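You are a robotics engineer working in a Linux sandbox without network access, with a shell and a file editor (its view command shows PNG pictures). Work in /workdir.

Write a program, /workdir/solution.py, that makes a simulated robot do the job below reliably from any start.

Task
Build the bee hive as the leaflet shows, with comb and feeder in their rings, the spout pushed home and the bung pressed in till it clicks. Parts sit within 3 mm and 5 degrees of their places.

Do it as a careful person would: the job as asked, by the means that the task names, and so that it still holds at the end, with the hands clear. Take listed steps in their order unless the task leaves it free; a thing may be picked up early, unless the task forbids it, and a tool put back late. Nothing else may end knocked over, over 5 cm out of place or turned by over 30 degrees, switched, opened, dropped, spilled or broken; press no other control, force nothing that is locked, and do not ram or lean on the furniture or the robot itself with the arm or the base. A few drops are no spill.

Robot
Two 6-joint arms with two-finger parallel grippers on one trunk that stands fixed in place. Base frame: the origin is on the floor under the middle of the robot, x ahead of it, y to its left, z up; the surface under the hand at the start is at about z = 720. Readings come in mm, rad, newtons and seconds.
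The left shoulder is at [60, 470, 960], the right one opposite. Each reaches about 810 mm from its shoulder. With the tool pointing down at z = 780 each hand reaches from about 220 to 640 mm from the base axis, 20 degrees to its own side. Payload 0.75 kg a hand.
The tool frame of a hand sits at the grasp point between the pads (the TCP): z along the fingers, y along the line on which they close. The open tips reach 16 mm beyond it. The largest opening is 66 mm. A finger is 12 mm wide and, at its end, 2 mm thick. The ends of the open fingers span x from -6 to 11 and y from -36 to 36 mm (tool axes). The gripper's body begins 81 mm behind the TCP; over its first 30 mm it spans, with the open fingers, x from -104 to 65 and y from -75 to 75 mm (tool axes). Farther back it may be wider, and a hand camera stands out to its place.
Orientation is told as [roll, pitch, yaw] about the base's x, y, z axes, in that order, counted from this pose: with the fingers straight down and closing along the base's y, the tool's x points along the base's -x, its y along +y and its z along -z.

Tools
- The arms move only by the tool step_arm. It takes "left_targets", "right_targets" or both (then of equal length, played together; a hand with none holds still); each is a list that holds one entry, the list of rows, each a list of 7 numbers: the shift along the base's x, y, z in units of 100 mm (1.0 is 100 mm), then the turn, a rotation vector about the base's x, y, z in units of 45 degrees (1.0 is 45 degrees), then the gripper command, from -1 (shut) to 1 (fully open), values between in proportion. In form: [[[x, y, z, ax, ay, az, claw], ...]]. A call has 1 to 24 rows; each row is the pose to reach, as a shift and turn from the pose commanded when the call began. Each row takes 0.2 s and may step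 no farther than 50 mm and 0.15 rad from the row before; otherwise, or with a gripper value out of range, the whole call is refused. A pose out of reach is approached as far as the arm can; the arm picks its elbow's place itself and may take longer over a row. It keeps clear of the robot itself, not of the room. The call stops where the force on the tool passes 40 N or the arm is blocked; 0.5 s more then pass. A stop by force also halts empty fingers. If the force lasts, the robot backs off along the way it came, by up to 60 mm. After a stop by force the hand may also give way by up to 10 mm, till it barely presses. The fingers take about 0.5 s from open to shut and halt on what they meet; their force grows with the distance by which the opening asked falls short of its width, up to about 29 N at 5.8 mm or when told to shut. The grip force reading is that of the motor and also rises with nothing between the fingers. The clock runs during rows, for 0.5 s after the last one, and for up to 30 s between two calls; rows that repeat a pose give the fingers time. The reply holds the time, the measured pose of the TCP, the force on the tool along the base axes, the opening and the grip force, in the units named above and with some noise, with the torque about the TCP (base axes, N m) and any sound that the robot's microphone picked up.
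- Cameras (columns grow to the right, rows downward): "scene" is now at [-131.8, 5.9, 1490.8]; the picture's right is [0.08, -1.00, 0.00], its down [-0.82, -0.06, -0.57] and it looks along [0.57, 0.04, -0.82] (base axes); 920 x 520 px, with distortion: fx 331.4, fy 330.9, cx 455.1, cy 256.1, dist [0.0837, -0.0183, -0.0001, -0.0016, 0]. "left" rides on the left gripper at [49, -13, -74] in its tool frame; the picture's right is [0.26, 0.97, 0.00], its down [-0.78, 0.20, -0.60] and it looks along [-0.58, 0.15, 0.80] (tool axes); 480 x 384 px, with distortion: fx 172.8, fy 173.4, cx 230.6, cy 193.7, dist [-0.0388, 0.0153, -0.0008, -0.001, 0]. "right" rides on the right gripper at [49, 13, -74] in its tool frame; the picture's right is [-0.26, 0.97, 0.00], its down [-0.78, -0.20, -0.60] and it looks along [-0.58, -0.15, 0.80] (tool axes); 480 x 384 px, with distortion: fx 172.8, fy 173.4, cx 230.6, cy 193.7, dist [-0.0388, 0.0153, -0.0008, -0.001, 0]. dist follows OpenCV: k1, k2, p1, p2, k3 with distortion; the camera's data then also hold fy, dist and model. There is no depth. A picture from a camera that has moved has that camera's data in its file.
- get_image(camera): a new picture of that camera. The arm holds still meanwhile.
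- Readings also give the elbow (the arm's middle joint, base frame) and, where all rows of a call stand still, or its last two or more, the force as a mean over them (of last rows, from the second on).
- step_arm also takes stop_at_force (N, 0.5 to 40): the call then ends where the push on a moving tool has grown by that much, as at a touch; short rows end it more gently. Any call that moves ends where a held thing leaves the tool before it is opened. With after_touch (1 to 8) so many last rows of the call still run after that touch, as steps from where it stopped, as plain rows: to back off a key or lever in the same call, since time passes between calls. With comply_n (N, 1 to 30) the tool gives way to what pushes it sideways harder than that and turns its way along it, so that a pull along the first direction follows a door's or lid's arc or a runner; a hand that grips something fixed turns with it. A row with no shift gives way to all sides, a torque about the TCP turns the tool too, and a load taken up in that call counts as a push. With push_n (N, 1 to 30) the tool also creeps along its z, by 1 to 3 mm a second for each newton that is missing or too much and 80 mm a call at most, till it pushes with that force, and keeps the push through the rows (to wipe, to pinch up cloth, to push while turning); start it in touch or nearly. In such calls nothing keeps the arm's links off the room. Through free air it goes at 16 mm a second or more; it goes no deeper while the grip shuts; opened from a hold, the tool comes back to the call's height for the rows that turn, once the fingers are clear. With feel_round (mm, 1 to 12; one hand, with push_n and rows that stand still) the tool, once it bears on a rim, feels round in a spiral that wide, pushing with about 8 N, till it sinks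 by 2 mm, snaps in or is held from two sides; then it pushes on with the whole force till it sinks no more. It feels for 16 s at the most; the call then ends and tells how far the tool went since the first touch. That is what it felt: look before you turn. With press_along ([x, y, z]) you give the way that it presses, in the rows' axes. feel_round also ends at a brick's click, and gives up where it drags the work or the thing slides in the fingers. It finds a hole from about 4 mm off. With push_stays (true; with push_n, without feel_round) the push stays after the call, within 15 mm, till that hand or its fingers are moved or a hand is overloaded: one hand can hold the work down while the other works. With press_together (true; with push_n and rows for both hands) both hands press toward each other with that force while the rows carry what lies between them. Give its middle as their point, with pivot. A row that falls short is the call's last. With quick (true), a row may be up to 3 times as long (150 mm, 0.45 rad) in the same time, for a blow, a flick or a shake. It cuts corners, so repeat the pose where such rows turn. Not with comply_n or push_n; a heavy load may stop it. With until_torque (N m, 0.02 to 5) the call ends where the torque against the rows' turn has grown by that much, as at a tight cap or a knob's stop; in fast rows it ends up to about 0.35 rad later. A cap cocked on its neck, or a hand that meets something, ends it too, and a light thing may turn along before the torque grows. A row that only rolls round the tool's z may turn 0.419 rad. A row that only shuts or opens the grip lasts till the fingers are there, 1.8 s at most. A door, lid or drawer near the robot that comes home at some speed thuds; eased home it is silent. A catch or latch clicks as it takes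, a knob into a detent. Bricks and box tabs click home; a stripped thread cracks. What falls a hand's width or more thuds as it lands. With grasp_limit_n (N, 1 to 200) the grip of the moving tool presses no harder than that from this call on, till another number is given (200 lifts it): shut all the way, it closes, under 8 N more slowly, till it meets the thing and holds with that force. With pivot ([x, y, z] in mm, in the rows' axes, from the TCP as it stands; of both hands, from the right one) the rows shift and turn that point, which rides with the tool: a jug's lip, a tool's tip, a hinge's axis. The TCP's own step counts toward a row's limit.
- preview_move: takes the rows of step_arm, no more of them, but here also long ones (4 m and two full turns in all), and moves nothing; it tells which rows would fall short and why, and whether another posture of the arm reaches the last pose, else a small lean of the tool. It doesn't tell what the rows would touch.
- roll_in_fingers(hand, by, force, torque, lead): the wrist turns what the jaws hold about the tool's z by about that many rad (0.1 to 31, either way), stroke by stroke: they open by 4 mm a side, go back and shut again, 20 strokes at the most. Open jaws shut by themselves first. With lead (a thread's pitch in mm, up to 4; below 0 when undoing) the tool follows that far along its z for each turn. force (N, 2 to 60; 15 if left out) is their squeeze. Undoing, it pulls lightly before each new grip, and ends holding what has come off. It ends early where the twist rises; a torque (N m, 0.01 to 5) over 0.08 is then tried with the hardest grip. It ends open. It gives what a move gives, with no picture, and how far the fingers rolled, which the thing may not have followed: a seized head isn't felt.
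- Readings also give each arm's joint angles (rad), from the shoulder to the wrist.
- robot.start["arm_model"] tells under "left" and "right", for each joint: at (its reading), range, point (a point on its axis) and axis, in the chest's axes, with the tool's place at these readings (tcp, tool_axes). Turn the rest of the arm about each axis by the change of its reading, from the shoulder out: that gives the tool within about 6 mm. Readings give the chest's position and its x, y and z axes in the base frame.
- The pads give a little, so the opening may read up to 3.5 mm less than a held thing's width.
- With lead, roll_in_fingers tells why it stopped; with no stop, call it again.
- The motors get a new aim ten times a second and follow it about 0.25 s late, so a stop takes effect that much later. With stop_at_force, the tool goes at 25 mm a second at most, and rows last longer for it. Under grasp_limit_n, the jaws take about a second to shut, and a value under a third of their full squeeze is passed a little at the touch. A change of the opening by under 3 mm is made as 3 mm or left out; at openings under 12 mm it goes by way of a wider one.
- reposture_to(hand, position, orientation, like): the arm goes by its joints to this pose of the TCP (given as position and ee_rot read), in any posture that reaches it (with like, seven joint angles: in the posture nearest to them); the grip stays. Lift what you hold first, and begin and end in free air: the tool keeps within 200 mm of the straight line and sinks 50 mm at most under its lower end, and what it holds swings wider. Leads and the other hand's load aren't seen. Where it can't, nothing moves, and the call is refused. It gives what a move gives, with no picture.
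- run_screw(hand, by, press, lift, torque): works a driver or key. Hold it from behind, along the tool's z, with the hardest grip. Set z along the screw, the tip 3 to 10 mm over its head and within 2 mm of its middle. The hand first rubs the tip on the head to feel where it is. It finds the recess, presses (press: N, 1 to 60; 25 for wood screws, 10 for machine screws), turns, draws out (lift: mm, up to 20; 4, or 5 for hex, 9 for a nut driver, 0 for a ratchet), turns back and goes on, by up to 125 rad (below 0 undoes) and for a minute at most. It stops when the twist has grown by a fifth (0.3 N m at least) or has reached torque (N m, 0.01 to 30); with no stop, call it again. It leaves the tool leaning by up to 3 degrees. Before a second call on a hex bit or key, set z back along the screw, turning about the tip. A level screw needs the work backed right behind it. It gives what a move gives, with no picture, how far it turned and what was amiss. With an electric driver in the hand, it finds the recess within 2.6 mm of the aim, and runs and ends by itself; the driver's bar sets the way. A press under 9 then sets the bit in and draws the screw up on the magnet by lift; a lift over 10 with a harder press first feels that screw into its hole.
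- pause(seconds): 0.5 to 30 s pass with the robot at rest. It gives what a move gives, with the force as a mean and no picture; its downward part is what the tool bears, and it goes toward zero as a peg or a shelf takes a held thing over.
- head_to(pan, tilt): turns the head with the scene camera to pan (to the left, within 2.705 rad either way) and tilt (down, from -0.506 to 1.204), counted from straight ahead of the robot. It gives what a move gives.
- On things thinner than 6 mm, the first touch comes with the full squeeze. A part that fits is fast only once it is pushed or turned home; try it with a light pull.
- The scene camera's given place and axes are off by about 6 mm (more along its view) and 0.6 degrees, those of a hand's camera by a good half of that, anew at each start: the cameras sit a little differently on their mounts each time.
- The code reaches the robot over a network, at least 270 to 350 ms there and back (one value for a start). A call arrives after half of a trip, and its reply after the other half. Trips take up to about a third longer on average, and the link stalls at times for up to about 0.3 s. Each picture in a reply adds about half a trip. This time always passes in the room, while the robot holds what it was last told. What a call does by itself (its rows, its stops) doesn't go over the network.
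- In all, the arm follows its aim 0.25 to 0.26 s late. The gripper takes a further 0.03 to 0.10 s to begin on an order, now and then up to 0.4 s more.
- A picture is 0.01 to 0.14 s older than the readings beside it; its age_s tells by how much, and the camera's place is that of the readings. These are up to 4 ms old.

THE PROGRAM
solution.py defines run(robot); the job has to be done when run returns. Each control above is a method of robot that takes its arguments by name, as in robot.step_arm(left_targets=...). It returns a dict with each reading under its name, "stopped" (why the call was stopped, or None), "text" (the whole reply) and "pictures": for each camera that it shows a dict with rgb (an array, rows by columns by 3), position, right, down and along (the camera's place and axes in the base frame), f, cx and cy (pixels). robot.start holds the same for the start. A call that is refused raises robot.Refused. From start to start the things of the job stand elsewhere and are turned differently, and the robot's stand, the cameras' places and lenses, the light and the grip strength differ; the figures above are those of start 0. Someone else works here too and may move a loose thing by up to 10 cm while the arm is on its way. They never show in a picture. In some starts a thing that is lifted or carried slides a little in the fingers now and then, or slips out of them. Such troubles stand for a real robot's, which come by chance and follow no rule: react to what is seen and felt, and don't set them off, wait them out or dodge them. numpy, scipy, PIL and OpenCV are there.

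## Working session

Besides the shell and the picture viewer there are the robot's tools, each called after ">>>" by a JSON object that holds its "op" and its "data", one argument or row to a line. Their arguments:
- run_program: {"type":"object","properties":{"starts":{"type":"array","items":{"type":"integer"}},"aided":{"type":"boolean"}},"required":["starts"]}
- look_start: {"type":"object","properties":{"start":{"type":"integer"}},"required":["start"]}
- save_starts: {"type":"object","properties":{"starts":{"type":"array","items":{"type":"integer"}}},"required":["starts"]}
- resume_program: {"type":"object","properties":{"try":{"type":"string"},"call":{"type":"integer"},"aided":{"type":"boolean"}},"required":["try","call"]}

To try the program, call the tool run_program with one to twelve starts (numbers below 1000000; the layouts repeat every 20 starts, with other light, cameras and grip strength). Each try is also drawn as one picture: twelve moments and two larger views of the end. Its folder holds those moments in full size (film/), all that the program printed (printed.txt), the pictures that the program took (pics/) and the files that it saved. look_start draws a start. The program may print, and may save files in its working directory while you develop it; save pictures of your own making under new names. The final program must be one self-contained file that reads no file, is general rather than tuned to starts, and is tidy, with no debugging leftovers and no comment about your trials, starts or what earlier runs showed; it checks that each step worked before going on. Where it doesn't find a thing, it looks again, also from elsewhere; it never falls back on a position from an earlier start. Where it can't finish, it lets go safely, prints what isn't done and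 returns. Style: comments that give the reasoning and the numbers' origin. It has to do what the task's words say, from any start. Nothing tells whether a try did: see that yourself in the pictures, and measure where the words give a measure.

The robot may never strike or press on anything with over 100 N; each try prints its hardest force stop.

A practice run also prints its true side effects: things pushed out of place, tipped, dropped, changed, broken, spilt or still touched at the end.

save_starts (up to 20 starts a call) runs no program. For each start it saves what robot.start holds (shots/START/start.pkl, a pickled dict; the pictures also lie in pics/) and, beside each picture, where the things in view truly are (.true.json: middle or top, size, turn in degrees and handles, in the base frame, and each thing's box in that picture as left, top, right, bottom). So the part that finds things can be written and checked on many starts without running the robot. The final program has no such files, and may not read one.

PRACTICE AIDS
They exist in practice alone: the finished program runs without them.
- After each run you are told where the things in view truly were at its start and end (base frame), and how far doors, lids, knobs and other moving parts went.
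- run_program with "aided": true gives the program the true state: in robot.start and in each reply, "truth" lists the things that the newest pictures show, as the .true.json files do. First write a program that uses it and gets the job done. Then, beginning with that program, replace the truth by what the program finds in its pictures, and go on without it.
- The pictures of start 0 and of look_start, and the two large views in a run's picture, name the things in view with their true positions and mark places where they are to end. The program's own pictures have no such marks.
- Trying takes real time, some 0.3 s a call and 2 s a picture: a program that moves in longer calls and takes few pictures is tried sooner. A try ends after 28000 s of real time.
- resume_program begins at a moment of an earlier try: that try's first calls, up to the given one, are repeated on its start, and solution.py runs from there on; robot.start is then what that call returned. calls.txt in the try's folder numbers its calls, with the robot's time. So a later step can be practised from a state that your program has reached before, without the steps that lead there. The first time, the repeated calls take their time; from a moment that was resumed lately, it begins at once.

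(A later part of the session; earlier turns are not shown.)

View /workdir/runs/020_start7/film.png

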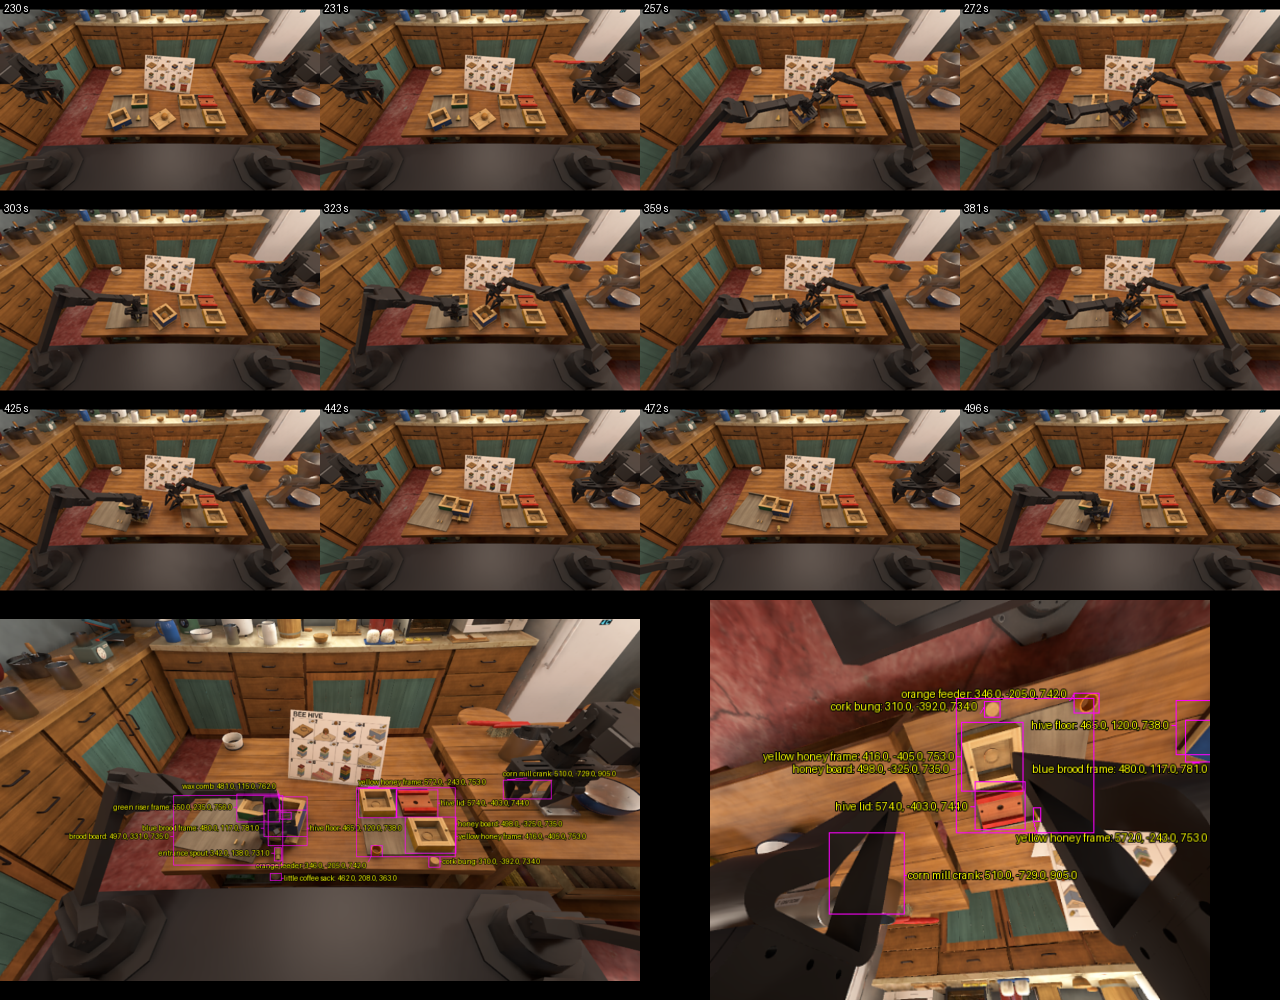

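```bash
cd /workdir/dev; python3 rp.py 020_start7 142:spout 143:blue 150:spout 150:blue -f; cat lib.py | head -60
```

```text
import glob,pickle,json,os,sys,time
src=''.join(open(f).read() for f in sorted(glob.glob('/workdir/src/[a-z]_*.py')))
open('/workdir/dev/built.py','w').write(src)
from built import *
from show import grid as montage
np.set_printoptions(precision=2,suppress=True,linewidth=170)
NAMES={'hive lid':'lid','blue brood frame':'blue frame','green riser frame':'green frame','yellow honey frame':'first yellow frame','hive floor':'floor','brood board':'first board','honey board':'second board','wax comb':'comb','orange feeder':'feeder','entrance spout':'spout','cork bung':'bung'}
def true_poses(things):
    out={}
    for t in things:
        n=NAMES.get(t['name'])
        if n is None: continue
        if n in out: n='second yellow frame'
        T=pose(p=t['centre'])@turn(Z,t['yaw'])
        if n=='spout': T=T@turn(X,90)@turn(Z,90)@shift(0,0,-22)
        else: T=T@shift(0,15 if n=='floor' else 0,-t['size'][2]/2)
        out[n]=T
    return out
def shot(s):
    st=pickle.load(open(f'/workdir/shots/{s}/start.pkl','rb'))
    return st,true_poses(json.load(open(f'/workdir/shots/{s}/pics/000_scene.true.json'))['things'])
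def overlay(pic,items,s=2,im=None):
    im=cv2.resize(pic.rgb[:,:,::-1].astype(np.uint8),None,fx=s,fy=s,interpolation=cv2.INTER_CUBIC) if im is None else im
    for sight,T in items:
        for u in pic.pixels(apply(T,sight.edges(T)[0][:,:3])): cv2.circle(im,tuple(int(round(a*8)) for a in (u+.5)*s-.5),6,(0,255,0),-1,cv2.LINE_AA,3)
    return im
def read_pose(rep,side):
    r,p,y=rep[side+'_ee_rot']; return pose(rot(Z*y)@rot(Y*p)@rot(X*r),rep[side+'_position'])@DOWN
def world_of(st):
    w=World()
    for side in SIDES:
        T=read_pose(st,side); w.read(side,inverse(side,T)); w.opening[side]=st[side+'_opening']
        w.put(side+' camera',side,inv(T)@Picture(side,st['pictures'][side]).told,spread(3,.35))
    return w
class Run:
    def __init__(s,run):
        s.dir=sorted(glob.glob(f'/workdir/runs/{run}*'))[0]; s.log=pickle.load(open(s.dir+'/log.pkl','rb'))
        calls=[e for e in s.log if e['kind']=='call' and 'pic' in e]
        files=[f for f in sorted(glob.glob(s.dir+'/pics/*.png'),key=lambda f:int(os.path.basename(f).split('_')[0])) if not os.path.basename(f).startswith('000_')]
        files=files[len(files)-len(calls):]
        s.pics={e['n']:(e,f) for e,f in zip(calls,files)}
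        s.tracks=[e for e in s.log if e['kind']=='track']
    def pic(s,n):
        e,f=s.pics[n]; p=Picture(e['kw']['camera'],dict(e['pic'],rgb=cv2.imread(f)[:,:,::-1])); p.prepare(); return p
    def world(s,e):
        w=World(); w.__dict__=pickle.loads(e['world']); return w
def crop(im,uv,s,size=400):
    c=(uv.min(0)+uv.max(0))/2*s; h=max((uv.max(0)-uv.min(0)).max()*s*.6,70)
    M=np.array([[size/2/h,0,size/2-c[0]*size/2/h],[0,size/2/h,size/2-c[1]*size/2/h]])
    return cv2.warpAffine(im,M,(size,size),flags=cv2.INTER_AREA)
```

View /workdir/dev/v.png

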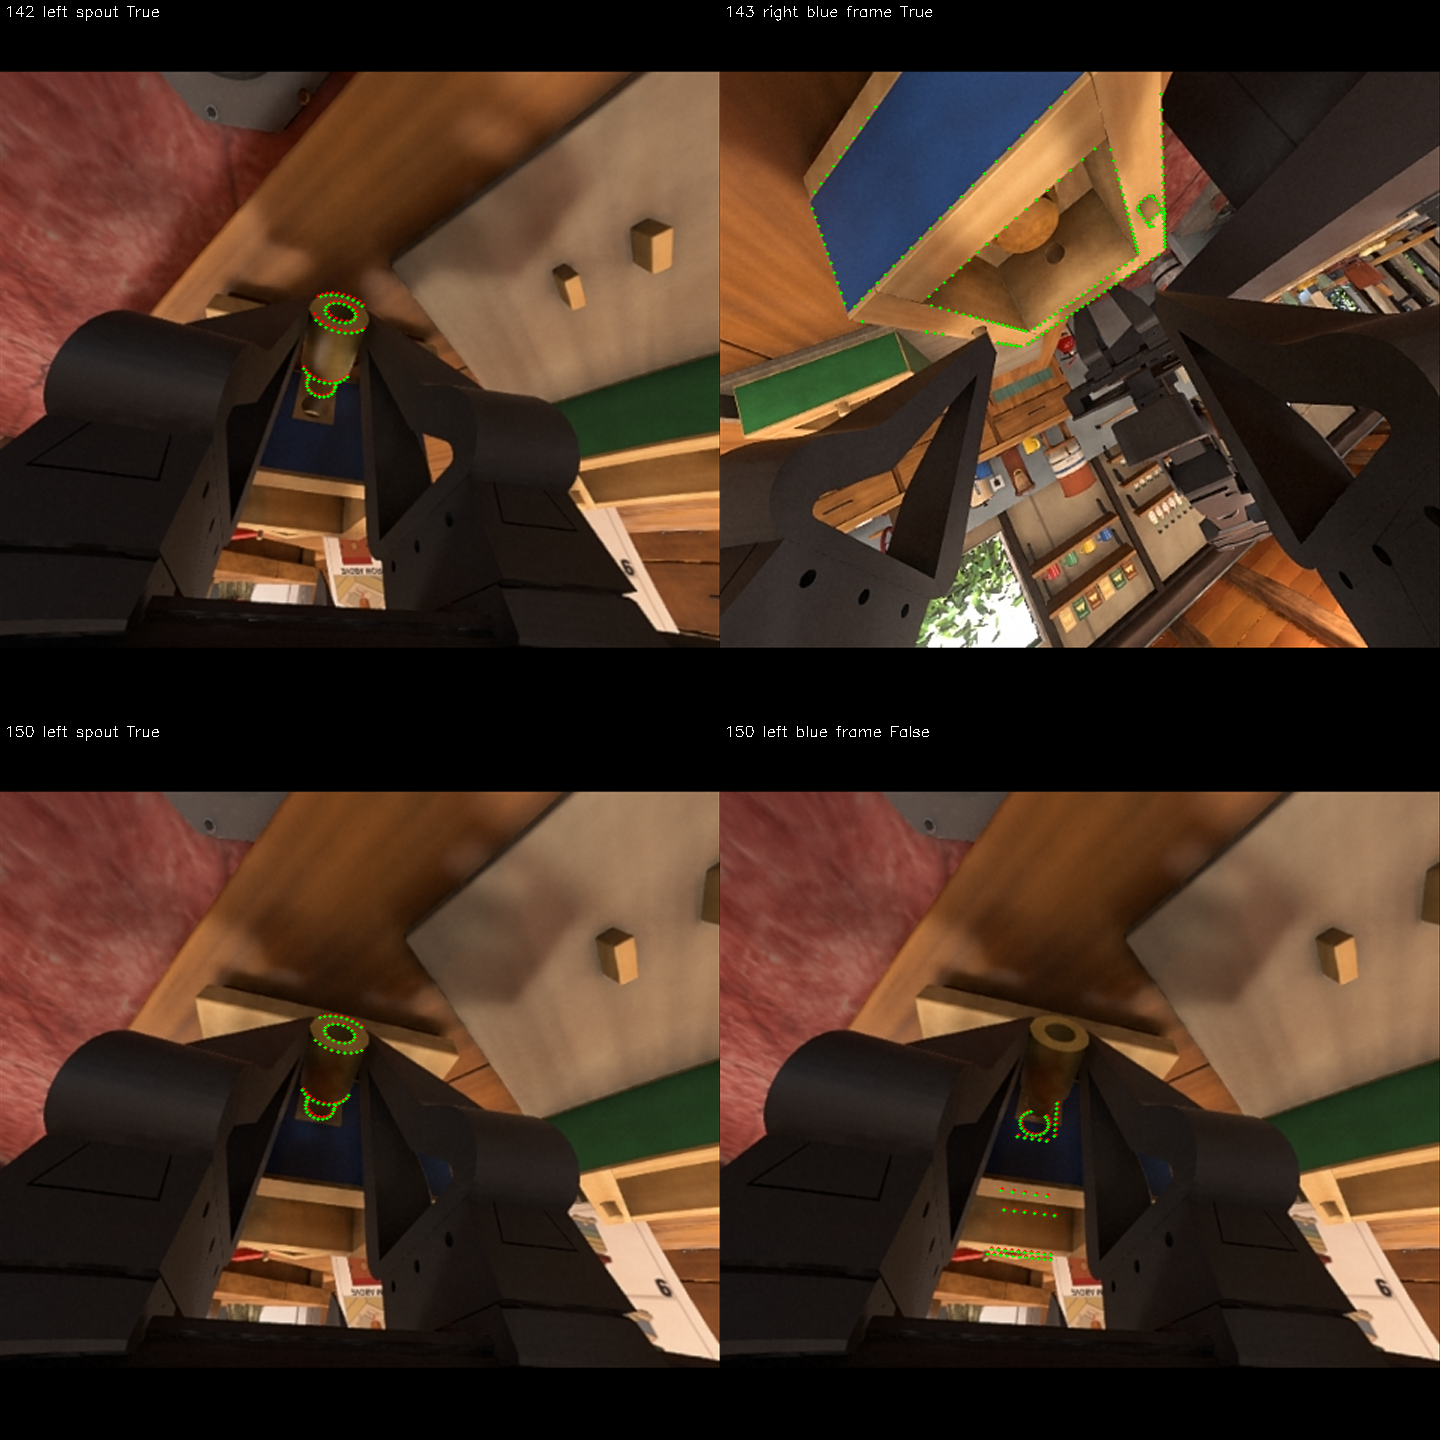

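```bash
cd /workdir/dev; cat > t.py <<'EOF'
from ed import *
span('g_job.py','    def stack(self, name):','    def look_over(','''    def seat(self, name):
        """Where the part belongs, turned as near to how it is as serves equally well."""
        return nearest(name, self.world.pose(name), self.world.pose('floor') @ SEATS[name])

    def to_go(self, name):
        return (inv(self.seat(name)) @ self.world.pose(name))[:3, 3]

    def tool_at(self, name, depth, stray=(0, 0)):
        """The tool's pose that holds the part so far before its seat."""
        return self.seat(name) @ shift(*stray, depth) @ inv(self.world.local[name])

    def fetch(self, name):
        """Brings a part before its seat, with the other hand watching. Gives the carrying hand."""
        world, before = self.world, BEFORE[name]
        side, G, goal = self.make_handy(name, alike(name, world.pose('floor') @ SEATS[name]), before)
        seat, watcher = inv(world.pose('floor')) @ goal, other_side(side)
        self.park(watcher)
        self.pick(side, name, G)
        self.watch(watcher, name, goal, [goal @ shift(0, 0, z) @ G for z in (0, GUIDE[name], before)])
        world.loosen('floor', SLID)
        if not self.see_hive(self.picture(watcher)):
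            raise Setback('the hive is not where it was')
        self.travel(side, inverse(side, world.pose('floor') @ seat @ shift(0, 0, before) @ G))
        world.loosen(name, spread(2, 2))
        if not self.see(side, name) | self.see(watcher, name):
            raise Setback(f'the {name} is not to be seen in the hand')
        return side

    def feel_in(self, side, name):
        """Lowers a part 4 mm into its guide, rubbing it about while it stands on top."""
        world, guide = self.world, GUIDE[name]
        self.slide(side, self.tool_at(name, guide + 5), 4)
        self.see(other_side(side), name)
        self.slide(side, self.tool_at(name, guide - 4), 2, free=False)
        for reach in (3, 5):
            if self.to_go(name)[2] > guide - 2.3:
                self.wiggle(side, self.tool_at(name, guide - 5), world.pose(name)[:3, 3], reach)
        return self.to_go(name)[2] < guide - 2.3

    def lower(self, side, name):
        """Puts a part that fits loosely into its ring or onto its pegs."""
        world, guide = self.world, GUIDE[name]
        for _ in range(5):
            if self.feel_in(side, name):
                self.slide(side, self.tool_at(name, -1), 3, free=False)
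            world.loosen(name, spread(1.5, 1.5))
            world.loosen('floor', SLID)
            seen = self.see(other_side(side), name)
            offset = self.to_go(name)
            if seen and offset[2] < max(0.6 * guide, 2.5) and norm(offset[:2]) < 3:
                return
            self.lift(side, guide + 12 - offset[2])
            self.see(side, name)
            self.see(other_side(side), name)
        raise Setback(f'the {name} does not go into its place')

    def start_spout(self, side):
        """Sets the spout's nose into the entrance, where it sticks.

        The light hive gives way to a push, so a miss feels like a hit. But if the
        nose is in, the hive follows when the hand draws back.
        """
        world, watcher = self.world, other_side(side)
        for stray in STRAYS:
            self.slide(side, self.tool_at('spout', SPOUT_SHANK + 4, stray), 4)
            self.see(side, 'spout')
            self.settle(side, self.tool_at('spout', SPOUT_SHANK + 4, stray), world.pose('spout')[:3, 3],
                        axes=self.seat('spout')[:3, :3])
            for depth in (SPOUT_SHANK - 6, SPOUT_SHANK + 3):
                self.slide(side, self.tool_at('spout', depth, stray), 2, free=False)
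            world.loosen('floor', spread((2, 6, 0), (0, 0, 2)))
            if not self.see_hive(self.picture(watcher)):
                raise Setback('the hive is not where it was')
            if self.to_go('spout')[2] < SPOUT_SHANK + 1:
                self.slide(side, shift(*-4 * self.seat('spout')[:3, 2]) @ world.pose(side), 2, free=False)
                world.loosen('floor', spread((1, 3, 0), (0, 0, 1)))
                self.see_hive(self.picture(watcher))
                return
        raise Setback('the spout does not find the entrance')

    def start_bung(self, side):
        self.feel_in(side, 'bung')
        self.see(other_side(side), 'bung')
        self.to_go('bung')
        for force in (8, 14, 20, 26):
            if 'click' not in self.heard:
                self.press(side, -force * Z)
                self.to_go('bung')
        self.press(side, 0 * Z)
        self.world.loosen('bung', spread(1.5, 1.5))
        self.see(other_side(side), 'bung')
        self.to_go('bung')

    def stack(self, name):
        side = self.fetch(name)
        if name == 'spout':
            self.start_spout(side)
        elif name == 'bung':
            self.start_bung(side)
        else:
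            self.lower(side, name)
        self.let_go(side, name, 'floor', BEFORE[name] + 5)
        self.look_over(name, (side, other_side(side)))

''')
sub('g_job.py','LEANS = ','''# From how far before its seat it is brought straight in, clear of the comb and the walls.
BEFORE = {name: GUIDE[name] + 19 for name in SEATS} | {'blue frame': 45, 'feeder': 55}
# A spout that misses its hole is offered again, at last a little aside.
STRAYS = ((0, 0), (0, 0), (0, 0), (1.3, 0), (-1.3, 0), (0, 1.3), (0, -1.3))
LEANS = ''')
sub('f_rig.py','def wiggle(self, side, T, point, axes, reach):','def wiggle(self, side, T, point, reach):')
sub('f_rig.py',"strokes a point to and fro across axes' z.","strokes a point level to and fro.")
sub('f_rig.py',"J = np.kron(np.eye(2), axes.T) @ jacobian(side, q, apply(T @ inv","J = jacobian(side, q, apply(T @ inv")
sub('dev/wrap.py',"_miss = miss","_spy(Job, 'to_go', lambda s, r, name: (NOTE[-1].endswith(str(r.round(1))) or note('  to_go', name, r.round(1))))\n_miss = miss")
EOF
python3 t.py; python3 m4.py 7 | head -20; python3 mk.py 11 020_start7 5
```

```text
7 cpu 9 sim 272 calls 99 pics 56 flo:r20 flo:r10 com:l20 blu:l20 spo:l0 spo:l10 FAIL 5 the spout does not find the entrance
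resume 020_start7 call 122
```

>>> {"op": "resume_program", "data": {
  "try": "020_start7",
  "call": 122,
  "aided": true
}}

```text
start 7: the program ran to its end; ended at 753 s after 227 calls; force stops 1, the hardest at 43 N; side effects: hive bung is still touched; picture: runs/021_start7/film.png
truly, at the start (base frame, mm): hive floor middle [507.0, -41.0, 738.0], turned 29.0 degrees; wax comb middle [603.0, 289.0, 744.0], turned 19.0 degrees; blue brood frame middle [395.0, 275.0, 763.0], turned -60.0 degrees; entrance spout middle [414.0, 150.0, 739.0], turned -87.0 degrees; green riser frame middle [576.0, 154.0, 756.0], turned -87.0 degrees; yellow honey frame middle [570.0, -235.0, 753.0], turned -90.0 degrees; yellow honey frame middle [412.0, -395.0, 753.0], turned -90.0 degrees; orange feeder middle [345.0, -194.0, 742.0], turned 92.0 degrees; hive lid middle [570.0, -395.0, 744.0], turned -90.0 degrees; cork bung middle [310.0, -392.0, 734.0], turned -150.0 degrees; honey board middle [495.0, -315.0, 735.0], turned -90.0 degrees; brood board middle [497.0, 230.0, 735.0], turned -87.0 degrees
truly, at the end (base frame, mm): hive floor middle [403.0, -31.0, 738.0], turned -143.0 degrees; blue brood frame middle [412.0, -43.0, 781.0], turned -143.0 degrees; entrance spout middle [371.0, 11.0, 768.0], turned -143.0 degrees; green riser frame middle [412.0, -43.0, 834.0], turned -143.0 degrees; yellow honey frame middle [413.0, -43.0, 876.0], turned -143.0 degrees; yellow honey frame middle [413.0, -43.0, 916.0], turned 37.0 degrees; hive lid middle [412.0, -43.0, 947.0], turned 37.0 degrees; cork bung middle [412.0, -43.0, 949.0], turned 10.0 degrees; honey board middle [495.0, -315.0, 735.0], turned -90.0 degrees; brood board middle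 [497.0, 230.0, 735.0], turned -87.0 degrees; bee hive leaflet middle [810.0, -86.0, 853.0], turned -99.0 degrees
truly, parts that move: corn mill crank turns from 0 (shut) to 360 (open) degrees: -0 at the start, -0 to -0 on the way, -0 at the end
the right arm stopped: stopped in row 4 (right hand): the force on the tool passed its limit at 43 N (the readings are from after the stop); the commanded pose is now the measured one
the right arm stopped: out of reach
the right arm stopped: out of reach
real 567 s, cpu 31 s, calls 349 | [349] SETBACK the right arm stopped: out of reach
```

```bash
cd /workdir; grep -v " scene " $(ls -d runs/* | tail -1)/notes.txt | grep -v "track.* ok " | cut -c1-190 | head -150
```

```text
[122] === step 5 ('spout',) t=286 cpu=0
[122] plan spout left G [17.  0. 27.] z [-1.  0. -0.] goal [438. 151. 739.]
[126]   settle left True [ 0.5 -0.  -1.1]
[128] grip left (0, 10) 20.60 8.00
[130] grip left (34,) 34.60 0.10
[131] plan spout left G [ 9.  0. 35.] z [-0.98  0.   -0.17] goal [387.  -6. 769.]
[134]   settle left True [ 0.8  0.1 -0.2]
[135]   settle left True [ 0.  -0.8 -0.1]
[136] grip left (0, 200) 20.60 32.90
[142]   track right spout FAIL met 0.00 sc 0.00 sh 0.00 chi -1 r [0. 0. 0.] [0. 0. 0.]
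[147]   settle left False [ 0.8  0.1 -1.2]
[150]   track right floor FAIL met 0.31 sc 0.01 sh 0.09 chi -1 r [0. 0. 0.] [0. 0. 0.]
[150]   to_go spout [-0.1  1.2 14.1]
[153] grip left (34,) 33.60 0.20
[156]   track right floor FAIL met 0.85 sc 0.01 sh 0.05 chi -1 r [0. 0. 0.] [0. 0. 0.]
[156]   track right spout FAIL met 0.00 sc 0.00 sh 0.00 chi -1 r [0. 0. 0.] [0. 0. 0.]
[156]   miss spout [-0.5  0.9 13.2] 0.34
[156] plan blue frame left G [  3. -74.  31.] z [ 0.  0. -1.] goal [414. -44. 746.]
[160]   settle left True [ 0.5 -0.3 -0.4]
[162] grip left (0,) 45.10 33.10
[164] grip left (0,) 45.10 33.20
[165] grip left (57.1,) 57.00 0.10
[167]   miss spout [-0.1  0.2 -0.1] 0.07
[169] === step 6 ('green frame',) t=378 cpu=6
[169] plan green frame left G [54. -0. 35.] z [-0.   -0.34 -0.94] goal [413. -43. 806.]
[172]   settle left True [ 0.8  1.4 -1.3]
[175]   settle left True [1.2 0.4 0.2]
[176] grip left (0, 200) 17.50 32.80
[185]   to_go green frame [ 1.4 -1.2  6.5]
[187]   to_go green frame [ 0.5 -1.6  0. ]
[188] grip left (30.0,) 30.40 0.10
[191]   miss green frame [ 0.1 -1.7 -0. ] 0.49
[194] === step 7 ('first yellow frame',) t=428 cpu=9
[194] plan first yellow frame right G [ 2. 54. 30.] z [ 0.17 -0.   -0.98] goal [413. -42. 851.]
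[197]   settle right True [ 0.5 -1.2 -1.9]
[199]   settle right True [ 1.1  0.1 -1.2]
[200] grip right (0, 200) 17.50 33.40
[209]   to_go first yellow frame [ 0.4 -1.1  7.9]
[211]   to_go first yellow frame [ 0.6 -0.6  0.1]
[212] grip right (30.0,) 30.40 0.00
[215]   miss first yellow frame [ 0.9 -0.7  0.3] 0.49
[218] === step 8 ('second yellow frame',) t=476 cpu=13
[218] plan second yellow frame right G [54. -3. 30.] z [-0. -0. -1.] goal [412. -41. 891.]
[221]   settle right True [ 0.7 -0.4  0.2]
[222]   settle right True [ 0.7 -0.1 -0.7]
[223] grip right (0, 200) 17.50 33.10
[229]   track right blue frame FAIL met 0.00 sc 0.00 sh 0.00 chi -1 r [0. 0. 0.] [0. 0. 0.]
[233]   to_go second yellow frame [-0.3 -0.6  7.5]
[235]   to_go second yellow frame [-0.1 -0.2  1.3]
[236] grip right (30.0,) 30.40 0.10
[239]   miss second yellow frame [0.  0.6 0.4] 0.83
[242] === step 9 ('feeder',) t=524 cpu=16
[242] plan feeder right G [ 1. -1. 27.] z [ 0.16 -0.06 -0.98] goal [412. -42. 896.]
[245]   settle right True [ 0.7  1.3 -0.2]
[249]   settle right False [-0.6  0.9 -1.1]
[250] grip right (0, 200) 30.10 32.90
[260]   to_go feeder [ 0.7 -0.7  0.7]
[262]   to_go feeder [ 1.1 -1.2  0.8]
[263] grip right (45,) 45.10 0.10
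[266]   miss feeder [ 0.5 -1.1  0.6] 0.42
[269] === step 10 ('lid',) t=578 cpu=20
[269] plan lid right G [-2. 49. 35.] z [-0.17  0.   -0.98] goal [412. -40. 931.]
[272]   settle right True [ 0.3 -0.6 -0.6]
[273]   settle right True [ 0.4  0.2 -1. ]
[274] grip right (0, 200) 17.50 33.00
[284]   to_go lid [-0.6  0.5  9.7]
[285]   to_go lid [1.3 2.6 1.2]
[287]   to_go lid [-1.   2.1  1.2]
[288] grip right (28.5,) 28.30 0.10
[291]   miss lid [-1.3  2.  -0.1] 0.57
[294] === step 11 ('bung',) t=631 cpu=23
[294] plan bung right G [ 5.  2. 31.] z [-0.32 -0.12 -0.94] goal [412. -41. 935.]
[298]   settle right True [ 0.5  0.  -1.1]
[299]   settle right True [1.2 1.  0.1]
[300] grip right (0, 200) 25.90 32.50
[311]   to_go bung [-0.6 -1.5 11.9]
[312]   to_go bung [ 0.6 -0.4 11.3]
[313]   to_go bung [-2.8 -3.1  8.7]
[314]   to_go bung [-2.3 -2.8  7.8]
[315]   press [-0. -0. -8.] [405.4 -41.3 971.2] [1.11, 1.88, 15.3]
[315]   to_go bung [-2.8 -2.8  5.8]
[316] SOUND heard: snap
[316]   press [ -0.  -0. -14.] [405.6 -41.2 966.7] [0.5, 1.61, 19.78]
[316]   to_go bung [-3.  -2.9  1.3]
[317]   press [ -0.  -0. -20.] [406.  -40.9 963.3] [0.3, 2.51, 30.04]
[317]   to_go bung [-3.5 -3.3 -2.1]
[318]   press [ -0.  -0. -26.] [406.1 -40.8 963.1] [-1.13, 1.06, 37.5]
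[318]   to_go bung [-3.8 -3.4 -2.3]
[319]   press [0. 0. 0.] [405.8 -40.7 963.3] [0.36, 2.0, 4.27]
[320]   to_go bung [-2.8 -2.9 -1.1]
[321] grip right (39.6,) 39.90 0.20
[324] plan bung right G [-0. -2. 47.] z [-0.06 -0.34 -0.94] goal [414. -41. 934.]
[326]   track right first yellow frame FAIL met 0.36 sc 0.01 sh 0.08 chi -1 r [0. 0. 0.] [0. 0. 0.]
[327]   settle right True [ 0.4 -0.6 -1.2]
[329]   press [ -0.  -0. -12.] [417.5 -40.  981.5] [-0.57, -0.34, 21.27]
[330]   press [ -0.  -0. -18.] [417.5 -40.  981.5] [-2.28, -2.24, 27.16]
[331]   press [ -0.  -0. -24.] [417.6 -39.8 981.3] [-1.46, -1.1, 37.66]
[332] STOPPED stopped in row 4 (right hand): the force on the tool passed its limit at 43 N (the readings are from after the stop); the commanded pose is now the measured one
[332] SETBACK the right arm stopped: stopped in row 4 (right hand): the force on the tool passed its limit at 43 N (the readings are from after the stop); the commanded pose is now the measu
[333] grip right (14.0,) 14.00 0.10
[338] === step 11 ('bung',) t=730 cpu=31
[338] plan bung right G [-0. -2. 47.] z [-0.06 -0.34 -0.94] goal [416. -41. 934.]
[342]   settle right True [-0.3  0.   1.8]
[344]   press [ -0.  -0. -12.] [417.  -37.5 981.4] [-0.07, 0.16, 13.38]
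[345]   press [ -0.  -0. -18.] [417.  -37.5 981.2] [2.34, 2.38, 21.86]
[346]   press [ -0.  -0. -24.] [417.2 -37.7 981. ] [3.62, 3.36, 29.87]
[347] SETBACK the right arm stopped: out of reach
[348] grip right (14.0,) 12.90 0.10
[349] SETBACK the right arm stopped: out of reach
```

View /workdir/runs/021_start7/film.png

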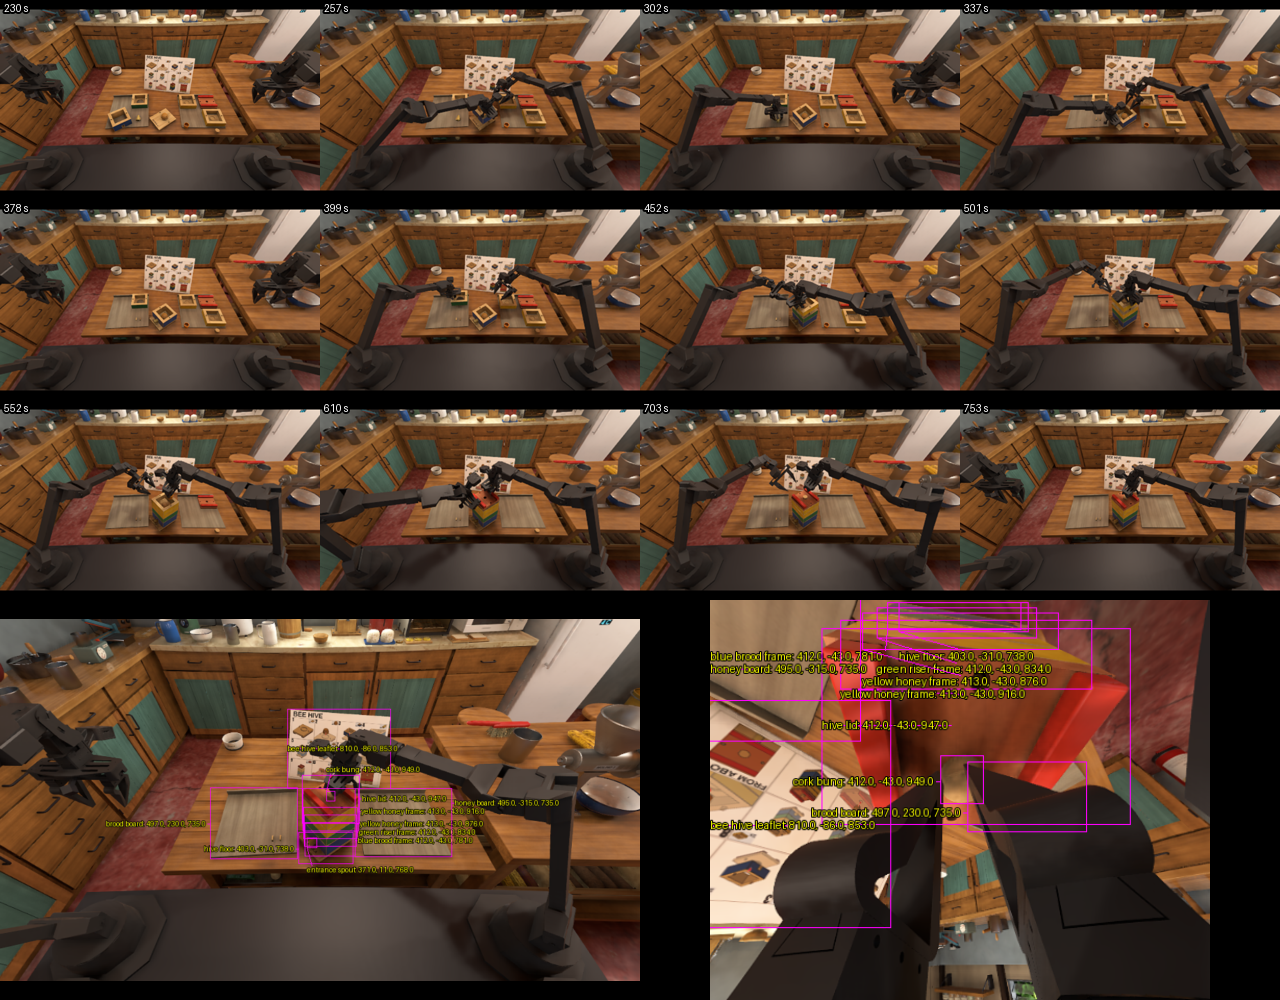

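```bash
cd /workdir; grep -v " scene " $(ls -d runs/* | tail -1)/notes.txt | awk -F'[][]' '$2>=276 && $2<=326' | cut -c1-150; cd dev; python3 - <<'EOF'
from lib import *
R=Run('021')
for e in R.log:
    if e['kind']=='call' and e['n'] in (316,): print(e['rep']['text']); print(e['rep'].keys())
EOF
python3 rp.py 021 307:lid 307:bung 308:lid 310:bung 320:lid 320:bung
```

```text
[277]   track left second yellow frame ok met 0.56 sc 0.65 sh 0.86 chi 1 r [0.2 0.3 0.5] [ 0.3 -0.1 -0.2]
[277]   track left first yellow frame ok met 0.60 sc 0.23 sh 0.16 chi 12 r [-1.5  1.6  0.6] [1.1 0.3 0. ]
[280]   track right lid ok met 0.55 sc 0.13 sh 0.27 chi 0 r [-0.5  0.7 -0.2] [-1.7  0.  -0.1]
[281]   track left second yellow frame ok met 0.40 sc 0.20 sh 0.38 chi 3 r [-0.4  0.1  0.3] [ 0.4 -0.4  0.3]
[281]   track left first yellow frame ok met 0.58 sc 0.22 sh 0.15 chi 9 r [-0.8  0.9 -0.3] [ 1.1 -0.   0. ]
[281]   track left lid ok met 0.52 sc 0.68 sh 0.92 chi 17 r [ 0.2  0.3 -0.7] [ 1.9 -0.1 -0.1]
[283]   track left second yellow frame ok met 0.54 sc 0.26 sh 0.20 chi 16 r [ 0.5 -1.8  2.5] [-0.9 -0.  -0.3]
[283]   track left first yellow frame ok met 0.57 sc 0.19 sh 0.13 chi 10 r [-1.7  1.4  0.1] [ 1.2  1.4 -1.1]
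[283]   track left lid ok met 0.56 sc 0.47 sh 0.94 chi 6 r [-0.4  0.4 -0.4] [ 0.9 -0.2 -0.2]
[284]   to_go lid [-0.6  0.5  9.7]
[285]   to_go lid [1.3 2.6 1.2]
[287]   track left second yellow frame ok met 0.47 sc 0.26 sh 0.19 chi 21 r [ 1.  -1.3  1.6] [-1.5 -0.1 -0.5]
[287]   track left first yellow frame ok met 0.50 sc 0.19 sh 0.12 chi 12 r [-2.3  1.9  0.2] [ 1.2  1.4 -1. ]
[287]   track left lid ok met 0.56 sc 0.41 sh 0.85 chi 0 r [-0.1  0.7 -0.1] [ 0.7 -0.  -0.1]
[287]   to_go lid [-1.   2.1  1.2]
[288] grip right (28.5,) 28.30 0.10
[290]   track right lid ok met 0.47 sc 0.42 sh 0.54 chi 5 r [ 0.9  0.4 -1.3] [-2.1  0.5 -0.3]
[291]   track left second yellow frame ok met 0.50 sc 0.27 sh 0.19 chi 14 r [-0.2 -1.6  1.6] [-1.1 -0.  -0.1]
[291]   track left first yellow frame ok met 0.54 sc 0.19 sh 0.12 chi 11 r [-1.6  1.5 -0.4] [ 1.2  1.1 -0.8]
[291]   track left lid ok met 0.58 sc 0.44 sh 0.92 chi 8 r [ 0.2  0.2 -0.6] [ 1.  -1.1  0.2]
[291]   miss lid [-1.3  2.  -0.1] 0.57
[294] === step 11 ('bung',) t=631 cpu=23
[294] plan bung right G [ 5.  2. 31.] z [-0.32 -0.12 -0.94] goal [412. -41. 935.]
[296]   track right bung ok met 0.76 sc 0.87 sh 1.00 chi 1 r [ 0.1 -0.1 -1.3] [1.7 0.5 3.6]
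[298]   settle right True [ 0.5  0.  -1.1]
[299]   settle right True [1.2 1.  0.1]
[300] grip right (0, 200) 25.90 32.50
[304]   track left lid ok met 0.56 sc 0.60 sh 1.00 chi 1 r [ 0.1 -1.2 -0.1] [-0.  -0.1  0.3]
[304]   track left second yellow frame ok met 0.50 sc 0.11 sh 0.31 chi 5 r [-1.2 -0.7  1.4] [ 0.3  0.5 -0.2]
[304]   track left first yellow frame ok met 0.50 sc 0.10 sh 0.27 chi 10 r [ 0.6 -0.1  0.1] [-1.2 -0.5  0.2]
[307]   track right lid ok met 0.51 sc 0.46 sh 0.43 chi 2 r [ 0.2  1.  -0.4] [ 0.  -0.4 -0.1]
[307]   track right bung ok met 0.73 sc 0.52 sh 0.74 chi 10 r [ 1.2 -4.4 -0.2] [-10.   -4.5   2.2]
[308]   track left lid ok met 0.52 sc 0.56 sh 0.96 chi 0 r [ 0.2  0.1 -0.2] [-0.  -0.1  0.1]
[308]   track left second yellow frame ok met 0.50 sc 0.10 sh 0.31 chi 4 r [-1.2 -0.5  1.4] [ 0.2  0.4 -0.1]
[308]   track left first yellow frame ok met 0.51 sc 0.10 sh 0.26 chi 10 r [ 0.6 -0.2  0.2] [-1.1 -0.5  0.3]
[308]   track left bung ok met 0.60 sc 0.28 sh 0.68 chi 22 r [-1.2  3.7  0.7] [12.1  0.6  5.8]
[310]   track left lid ok met 0.51 sc 0.55 sh 0.86 chi 1 r [ 0.3 -0.1 -0.2] [-0.  -0.2  0.1]
[310]   track left second yellow frame ok met 0.51 sc 0.10 sh 0.31 chi 3 r [-1.1 -0.5  1. ] [ 0.   0.4 -0.1]
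[310]   track left first yellow frame ok met 0.53 sc 0.10 sh 0.26 chi 8 r [ 0.3 -0.1  0.2] [-1.1 -0.2  0.2]
[310]   track left bung ok met 0.54 sc 0.34 sh 0.69 chi 11 r [-1.   1.6  0.1] [ 7.3 -0.5 -0. ]
[311]   to_go bung [-0.6 -1.5 11.9]
[312]   to_go bung [ 0.6 -0.4 11.3]
[313]   to_go bung [-2.8 -3.1  8.7]
[314]   track left lid ok met 0.50 sc 0.49 sh 0.76 chi 30 r [-1.7  1.4 -0.1] [-0.4 -0.5  0.1]
[314]   track left second yellow frame ok met 0.49 sc 0.10 sh 0.32 chi 15 r [-2.6  0.3  0.9] [0.3 0.1 0.3]
[314]   track left first yellow frame ok met 0.49 sc 0.09 sh 0.25 chi 9 r [ 0.6 -0.3  1. ] [-0.8  0.8  0.5]
[314]   track left bung ok met 0.55 sc 0.29 sh 0.42 chi 8 r [ 0.8  3.4 -3.4] [-0.3 -1.  -0. ]
[314]   to_go bung [-2.3 -2.8  7.8]
[315]   press [-0. -0. -8.] [405.4 -41.3 971.2] [1.11, 1.88, 15.3]
[315]   to_go bung [-2.8 -2.8  5.8]
[316] SOUND heard: snap
[316]   press [ -0.  -0. -14.] [405.6 -41.2 966.7] [0.5, 1.61, 19.78]
[316]   to_go bung [-3.  -2.9  1.3]
[317]   press [ -0.  -0. -20.] [406.  -40.9 963.3] [0.3, 2.51, 30.04]
[317]   to_go bung [-3.5 -3.3 -2.1]
[318]   press [ -0.  -0. -26.] [406.1 -40.8 963.1] [-1.13, 1.06, 37.5]
[318]   to_go bung [-3.8 -3.4 -2.3]
[319]   press [0. 0. 0.] [405.8 -40.7 963.3] [0.36, 2.0, 4.27]
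[320]   track left lid ok met 0.53 sc 0.53 sh 0.71 chi 13 r [-1.2  0.8  0.3] [-0.4 -0.5  0. ]
[320]   track left second yellow frame ok met 0.48 sc 0.10 sh 0.32 chi 6 r [-2.1 -0.   1.2] [0.2 0.  0.2]
[320]   track left first yellow frame ok met 0.51 sc 0.09 sh 0.25 chi 6 r [ 1.1 -0.  -1.2] [-0.7 -1.   0.4]
[320]   track left bung ok met 0.82 sc 0.20 sh 0.32 chi 1 r [ 0.8  4.8 -0.9] [-1.3 -0.5 -0. ]
[320]   to_go bung [-2.8 -2.9 -1.1]
[321] grip right (39.6,) 39.90 0.20
[323]   track right lid ok met 0.57 sc 0.52 sh 0.45 chi 12 r [-1.5  2.5  0.6] [-0.8  0.6  0.6]
[323]   track right bung ok met 0.82 sc 0.50 sh 0.80 chi 6 r [ 0.8  4.3 -1.7] [ 2.9  1.3 -0.6]
[324]   track left lid ok met 0.49 sc 0.52 sh 0.89 chi 5 r [ 0.2 -1.3 -0.2] [-0.1 -0.1 -0.2]
[324]   track left second yellow frame ok met 0.52 sc 0.10 sh 0.32 chi 5 r [-0.5 -0.6  0.1] [-0.4  0.3 -0.7]
[324]   track left first yellow frame ok met 0.43 sc 0.08 sh 0.25 chi 6 r [-0.2  0.6 -2.2] [ 0.4 -1.2 -0.4]
[324]   track left bung ok met 0.65 sc 0.38 sh 0.52 chi 8 r [ 1.8 -0.2  1. ] [ 0.5 -1.8 -0. ]
[324] plan bung right G [-0. -2. 47.] z [-0.06 -0.34 -0.94] goal [414. -41. 934.]
[326]   track right lid ok met 0.45 sc 0.41 sh 0.54 chi 8 r [-0.6  1.3 -0.1] [-0.2 -1.   0.4]
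[326]   track right second yellow frame ok met 0.60 sc 0.01 sh 0.12 chi 13 r [ -3.  -10.5 -19.1] [ 5.5 -1.8 -1.1]
[326]   track right first yellow frame FAIL met 0.36 sc 0.01 sh 0.08 chi -1 r [0. 0. 0.] [0. 0. 0.]
t: 686.9
left_position: [446.6, 48.8, 1033.0]
left_ee_rot: [0.682, -0.571, -2.916]
left_wrist_force: [-1.5, 0.1, -0.5]
left_mean force: [-1.0, 0.75, 0.01]
left_ft_torque: [0.02, 0.0, 0.03]
left_opening: 66.1
left_gripper_force: 0.1
left_joint angles: [0.565, 0.614, 0.0, 0.979, 0.852, 1.4, -2.232]
left_elbow: [247.0, 351.1, 1171.0]
right_position: [406.2, -45.2, 966.1]
right_ee_rot: [-0.03, 0.37, 3.041]
right_wrist_force: [1.9, 2.3, 19.6]
right_mean force: [0.5, 1.61, 19.78]
right_ft_torque: [-0.04, -0.06, -0.03]
right_opening: 25.9
right_gripper_force: 32.8
right_joint angles: [1.0, 0.553, 0.0, 1.122, -0.328, 1.279, -1.981]
right_elbow: [172.8, -294.9, 1183.9]
right joints allow a turn about the tool's z of: [4.887, -1.047]
chest position: [-0.2, 0.0, 960.1]
chest axes: [[1.0, 0.0, 0.0003], [0.0, 1.0, 0.0], [-0.0003, 0.0, 1.0]]
head pan, tilt: [0.0, 0.801]
heard: snap
dict_keys(['stopped', 'text', 't', 'left_position', 'left_ee_rot', 'left_wrist_force', 'left_mean force', 'left_ft_torque', 'left_opening', 'left_gripper_force', 'left_joint angles', 'left_elbow', 'right_position', 'right_ee_rot', 'right_wrist_force', 'right_mean force', 'right_ft_torque', 'right_opening', 'right_gripper_force', 'right_joint angles', 'right_elbow', "right joints allow a turn about the tool's z of", 'chest position', 'chest axes', 'head pan, tilt', 'heard', 'truth'])
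```

View /workdir/dev/v.png

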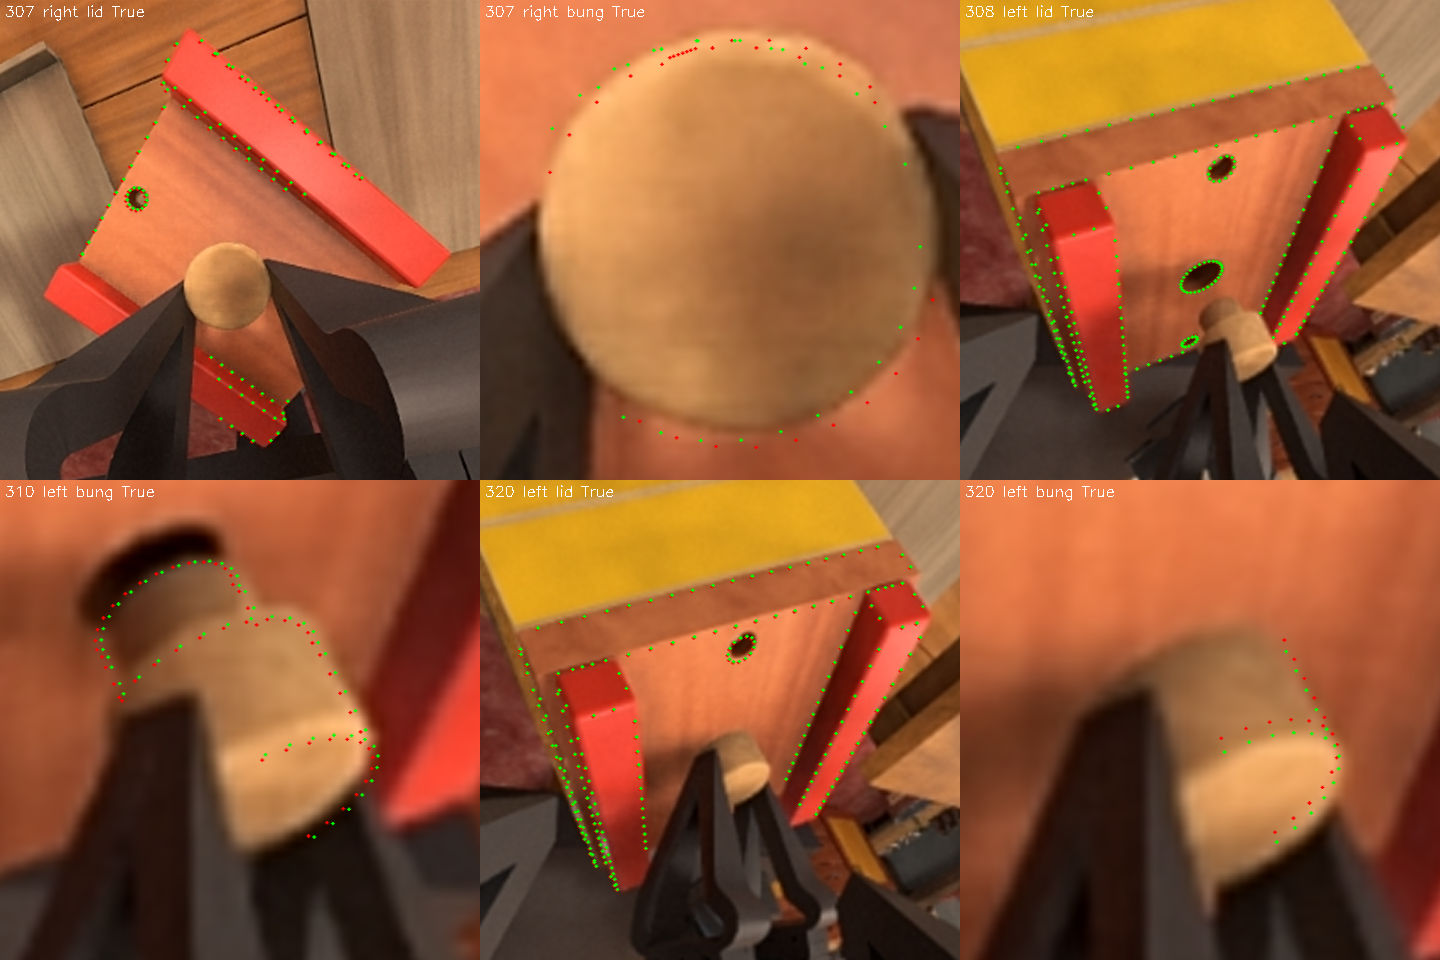

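```bash
cd /workdir/dev; cat > h1.py <<'EOF'
from lib import *
R=Run('021'); tiles=[]
for e in R.log:
    if e['kind']=='call' and e['n']==324: print([t for t in e['rep']['truth'] if 'bung' in t['name'] or 'spout' in t['name']])
for n,base,name,rel in [(323,'lid','bung',shift(0,0,4)),(324,'lid','bung',shift(0,0,4)),(326,'lid','bung',shift(0,0,4)),(340,'lid','bung',shift(0,0,4)),(296,'bung','bung',np.eye(4)),(167,'blue frame','spout',inv(SEATS['blue frame'])@SEATS['spout'])]:
    p=R.pic(n); e=[e for e in R.tracks if e['n']==n and e['name']==base][0]; w=R.world(e); si=w.sight(p,base)
    T=si.fit(e['T'],spread(3,3),(2,1.5,1.5))[0]@rel; si=w.sight(p,name)
    pts=p.pixels(apply(T,SHAPES[name].skin)); c=(pts.min(0)+pts.max(0))/2; h=(pts.max(0)-pts.min(0)).max()*.65; size=480
    k=size/2/h; M=np.array([[k,0,size/2-c[0]*k],[0,k,size/2-c[1]*k]])
    im=cv2.warpAffine(np.clip(p.rgb[:,:,::-1]*1.2,0,255).astype(np.uint8),M,(size,size),flags=cv2.INTER_CUBIC)
    for u in p.pixels(apply(T,si.edges(T)[0][:,:3])): cv2.circle(im,tuple(int(round(x*8)) for x in M@np.r_[u,1]),12,(0,255,0),-1,cv2.LINE_AA,3)
    tiles.append(im)
cv2.imwrite('v.png',np.vstack([np.hstack(tiles[:3]),np.hstack(tiles[3:])]))
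EOF
python3 h1.py
```

```text
[{'name': 'entrance spout', 'centre': [371.0, 12.0, 768.0], 'size': [22.0, 22.0, 44.0], 'yaw': -143.0, 'tilt': 90, 'foot_top_z': [756.0, 779.0]}, {'name': 'cork bung', 'centre': [414.0, -43.0, 949.0], 'size': [28.0, 28.0, 28.0], 'yaw': 10.0, 'tilt': 0, 'foot_top_z': [935.0, 963.0]}]
```

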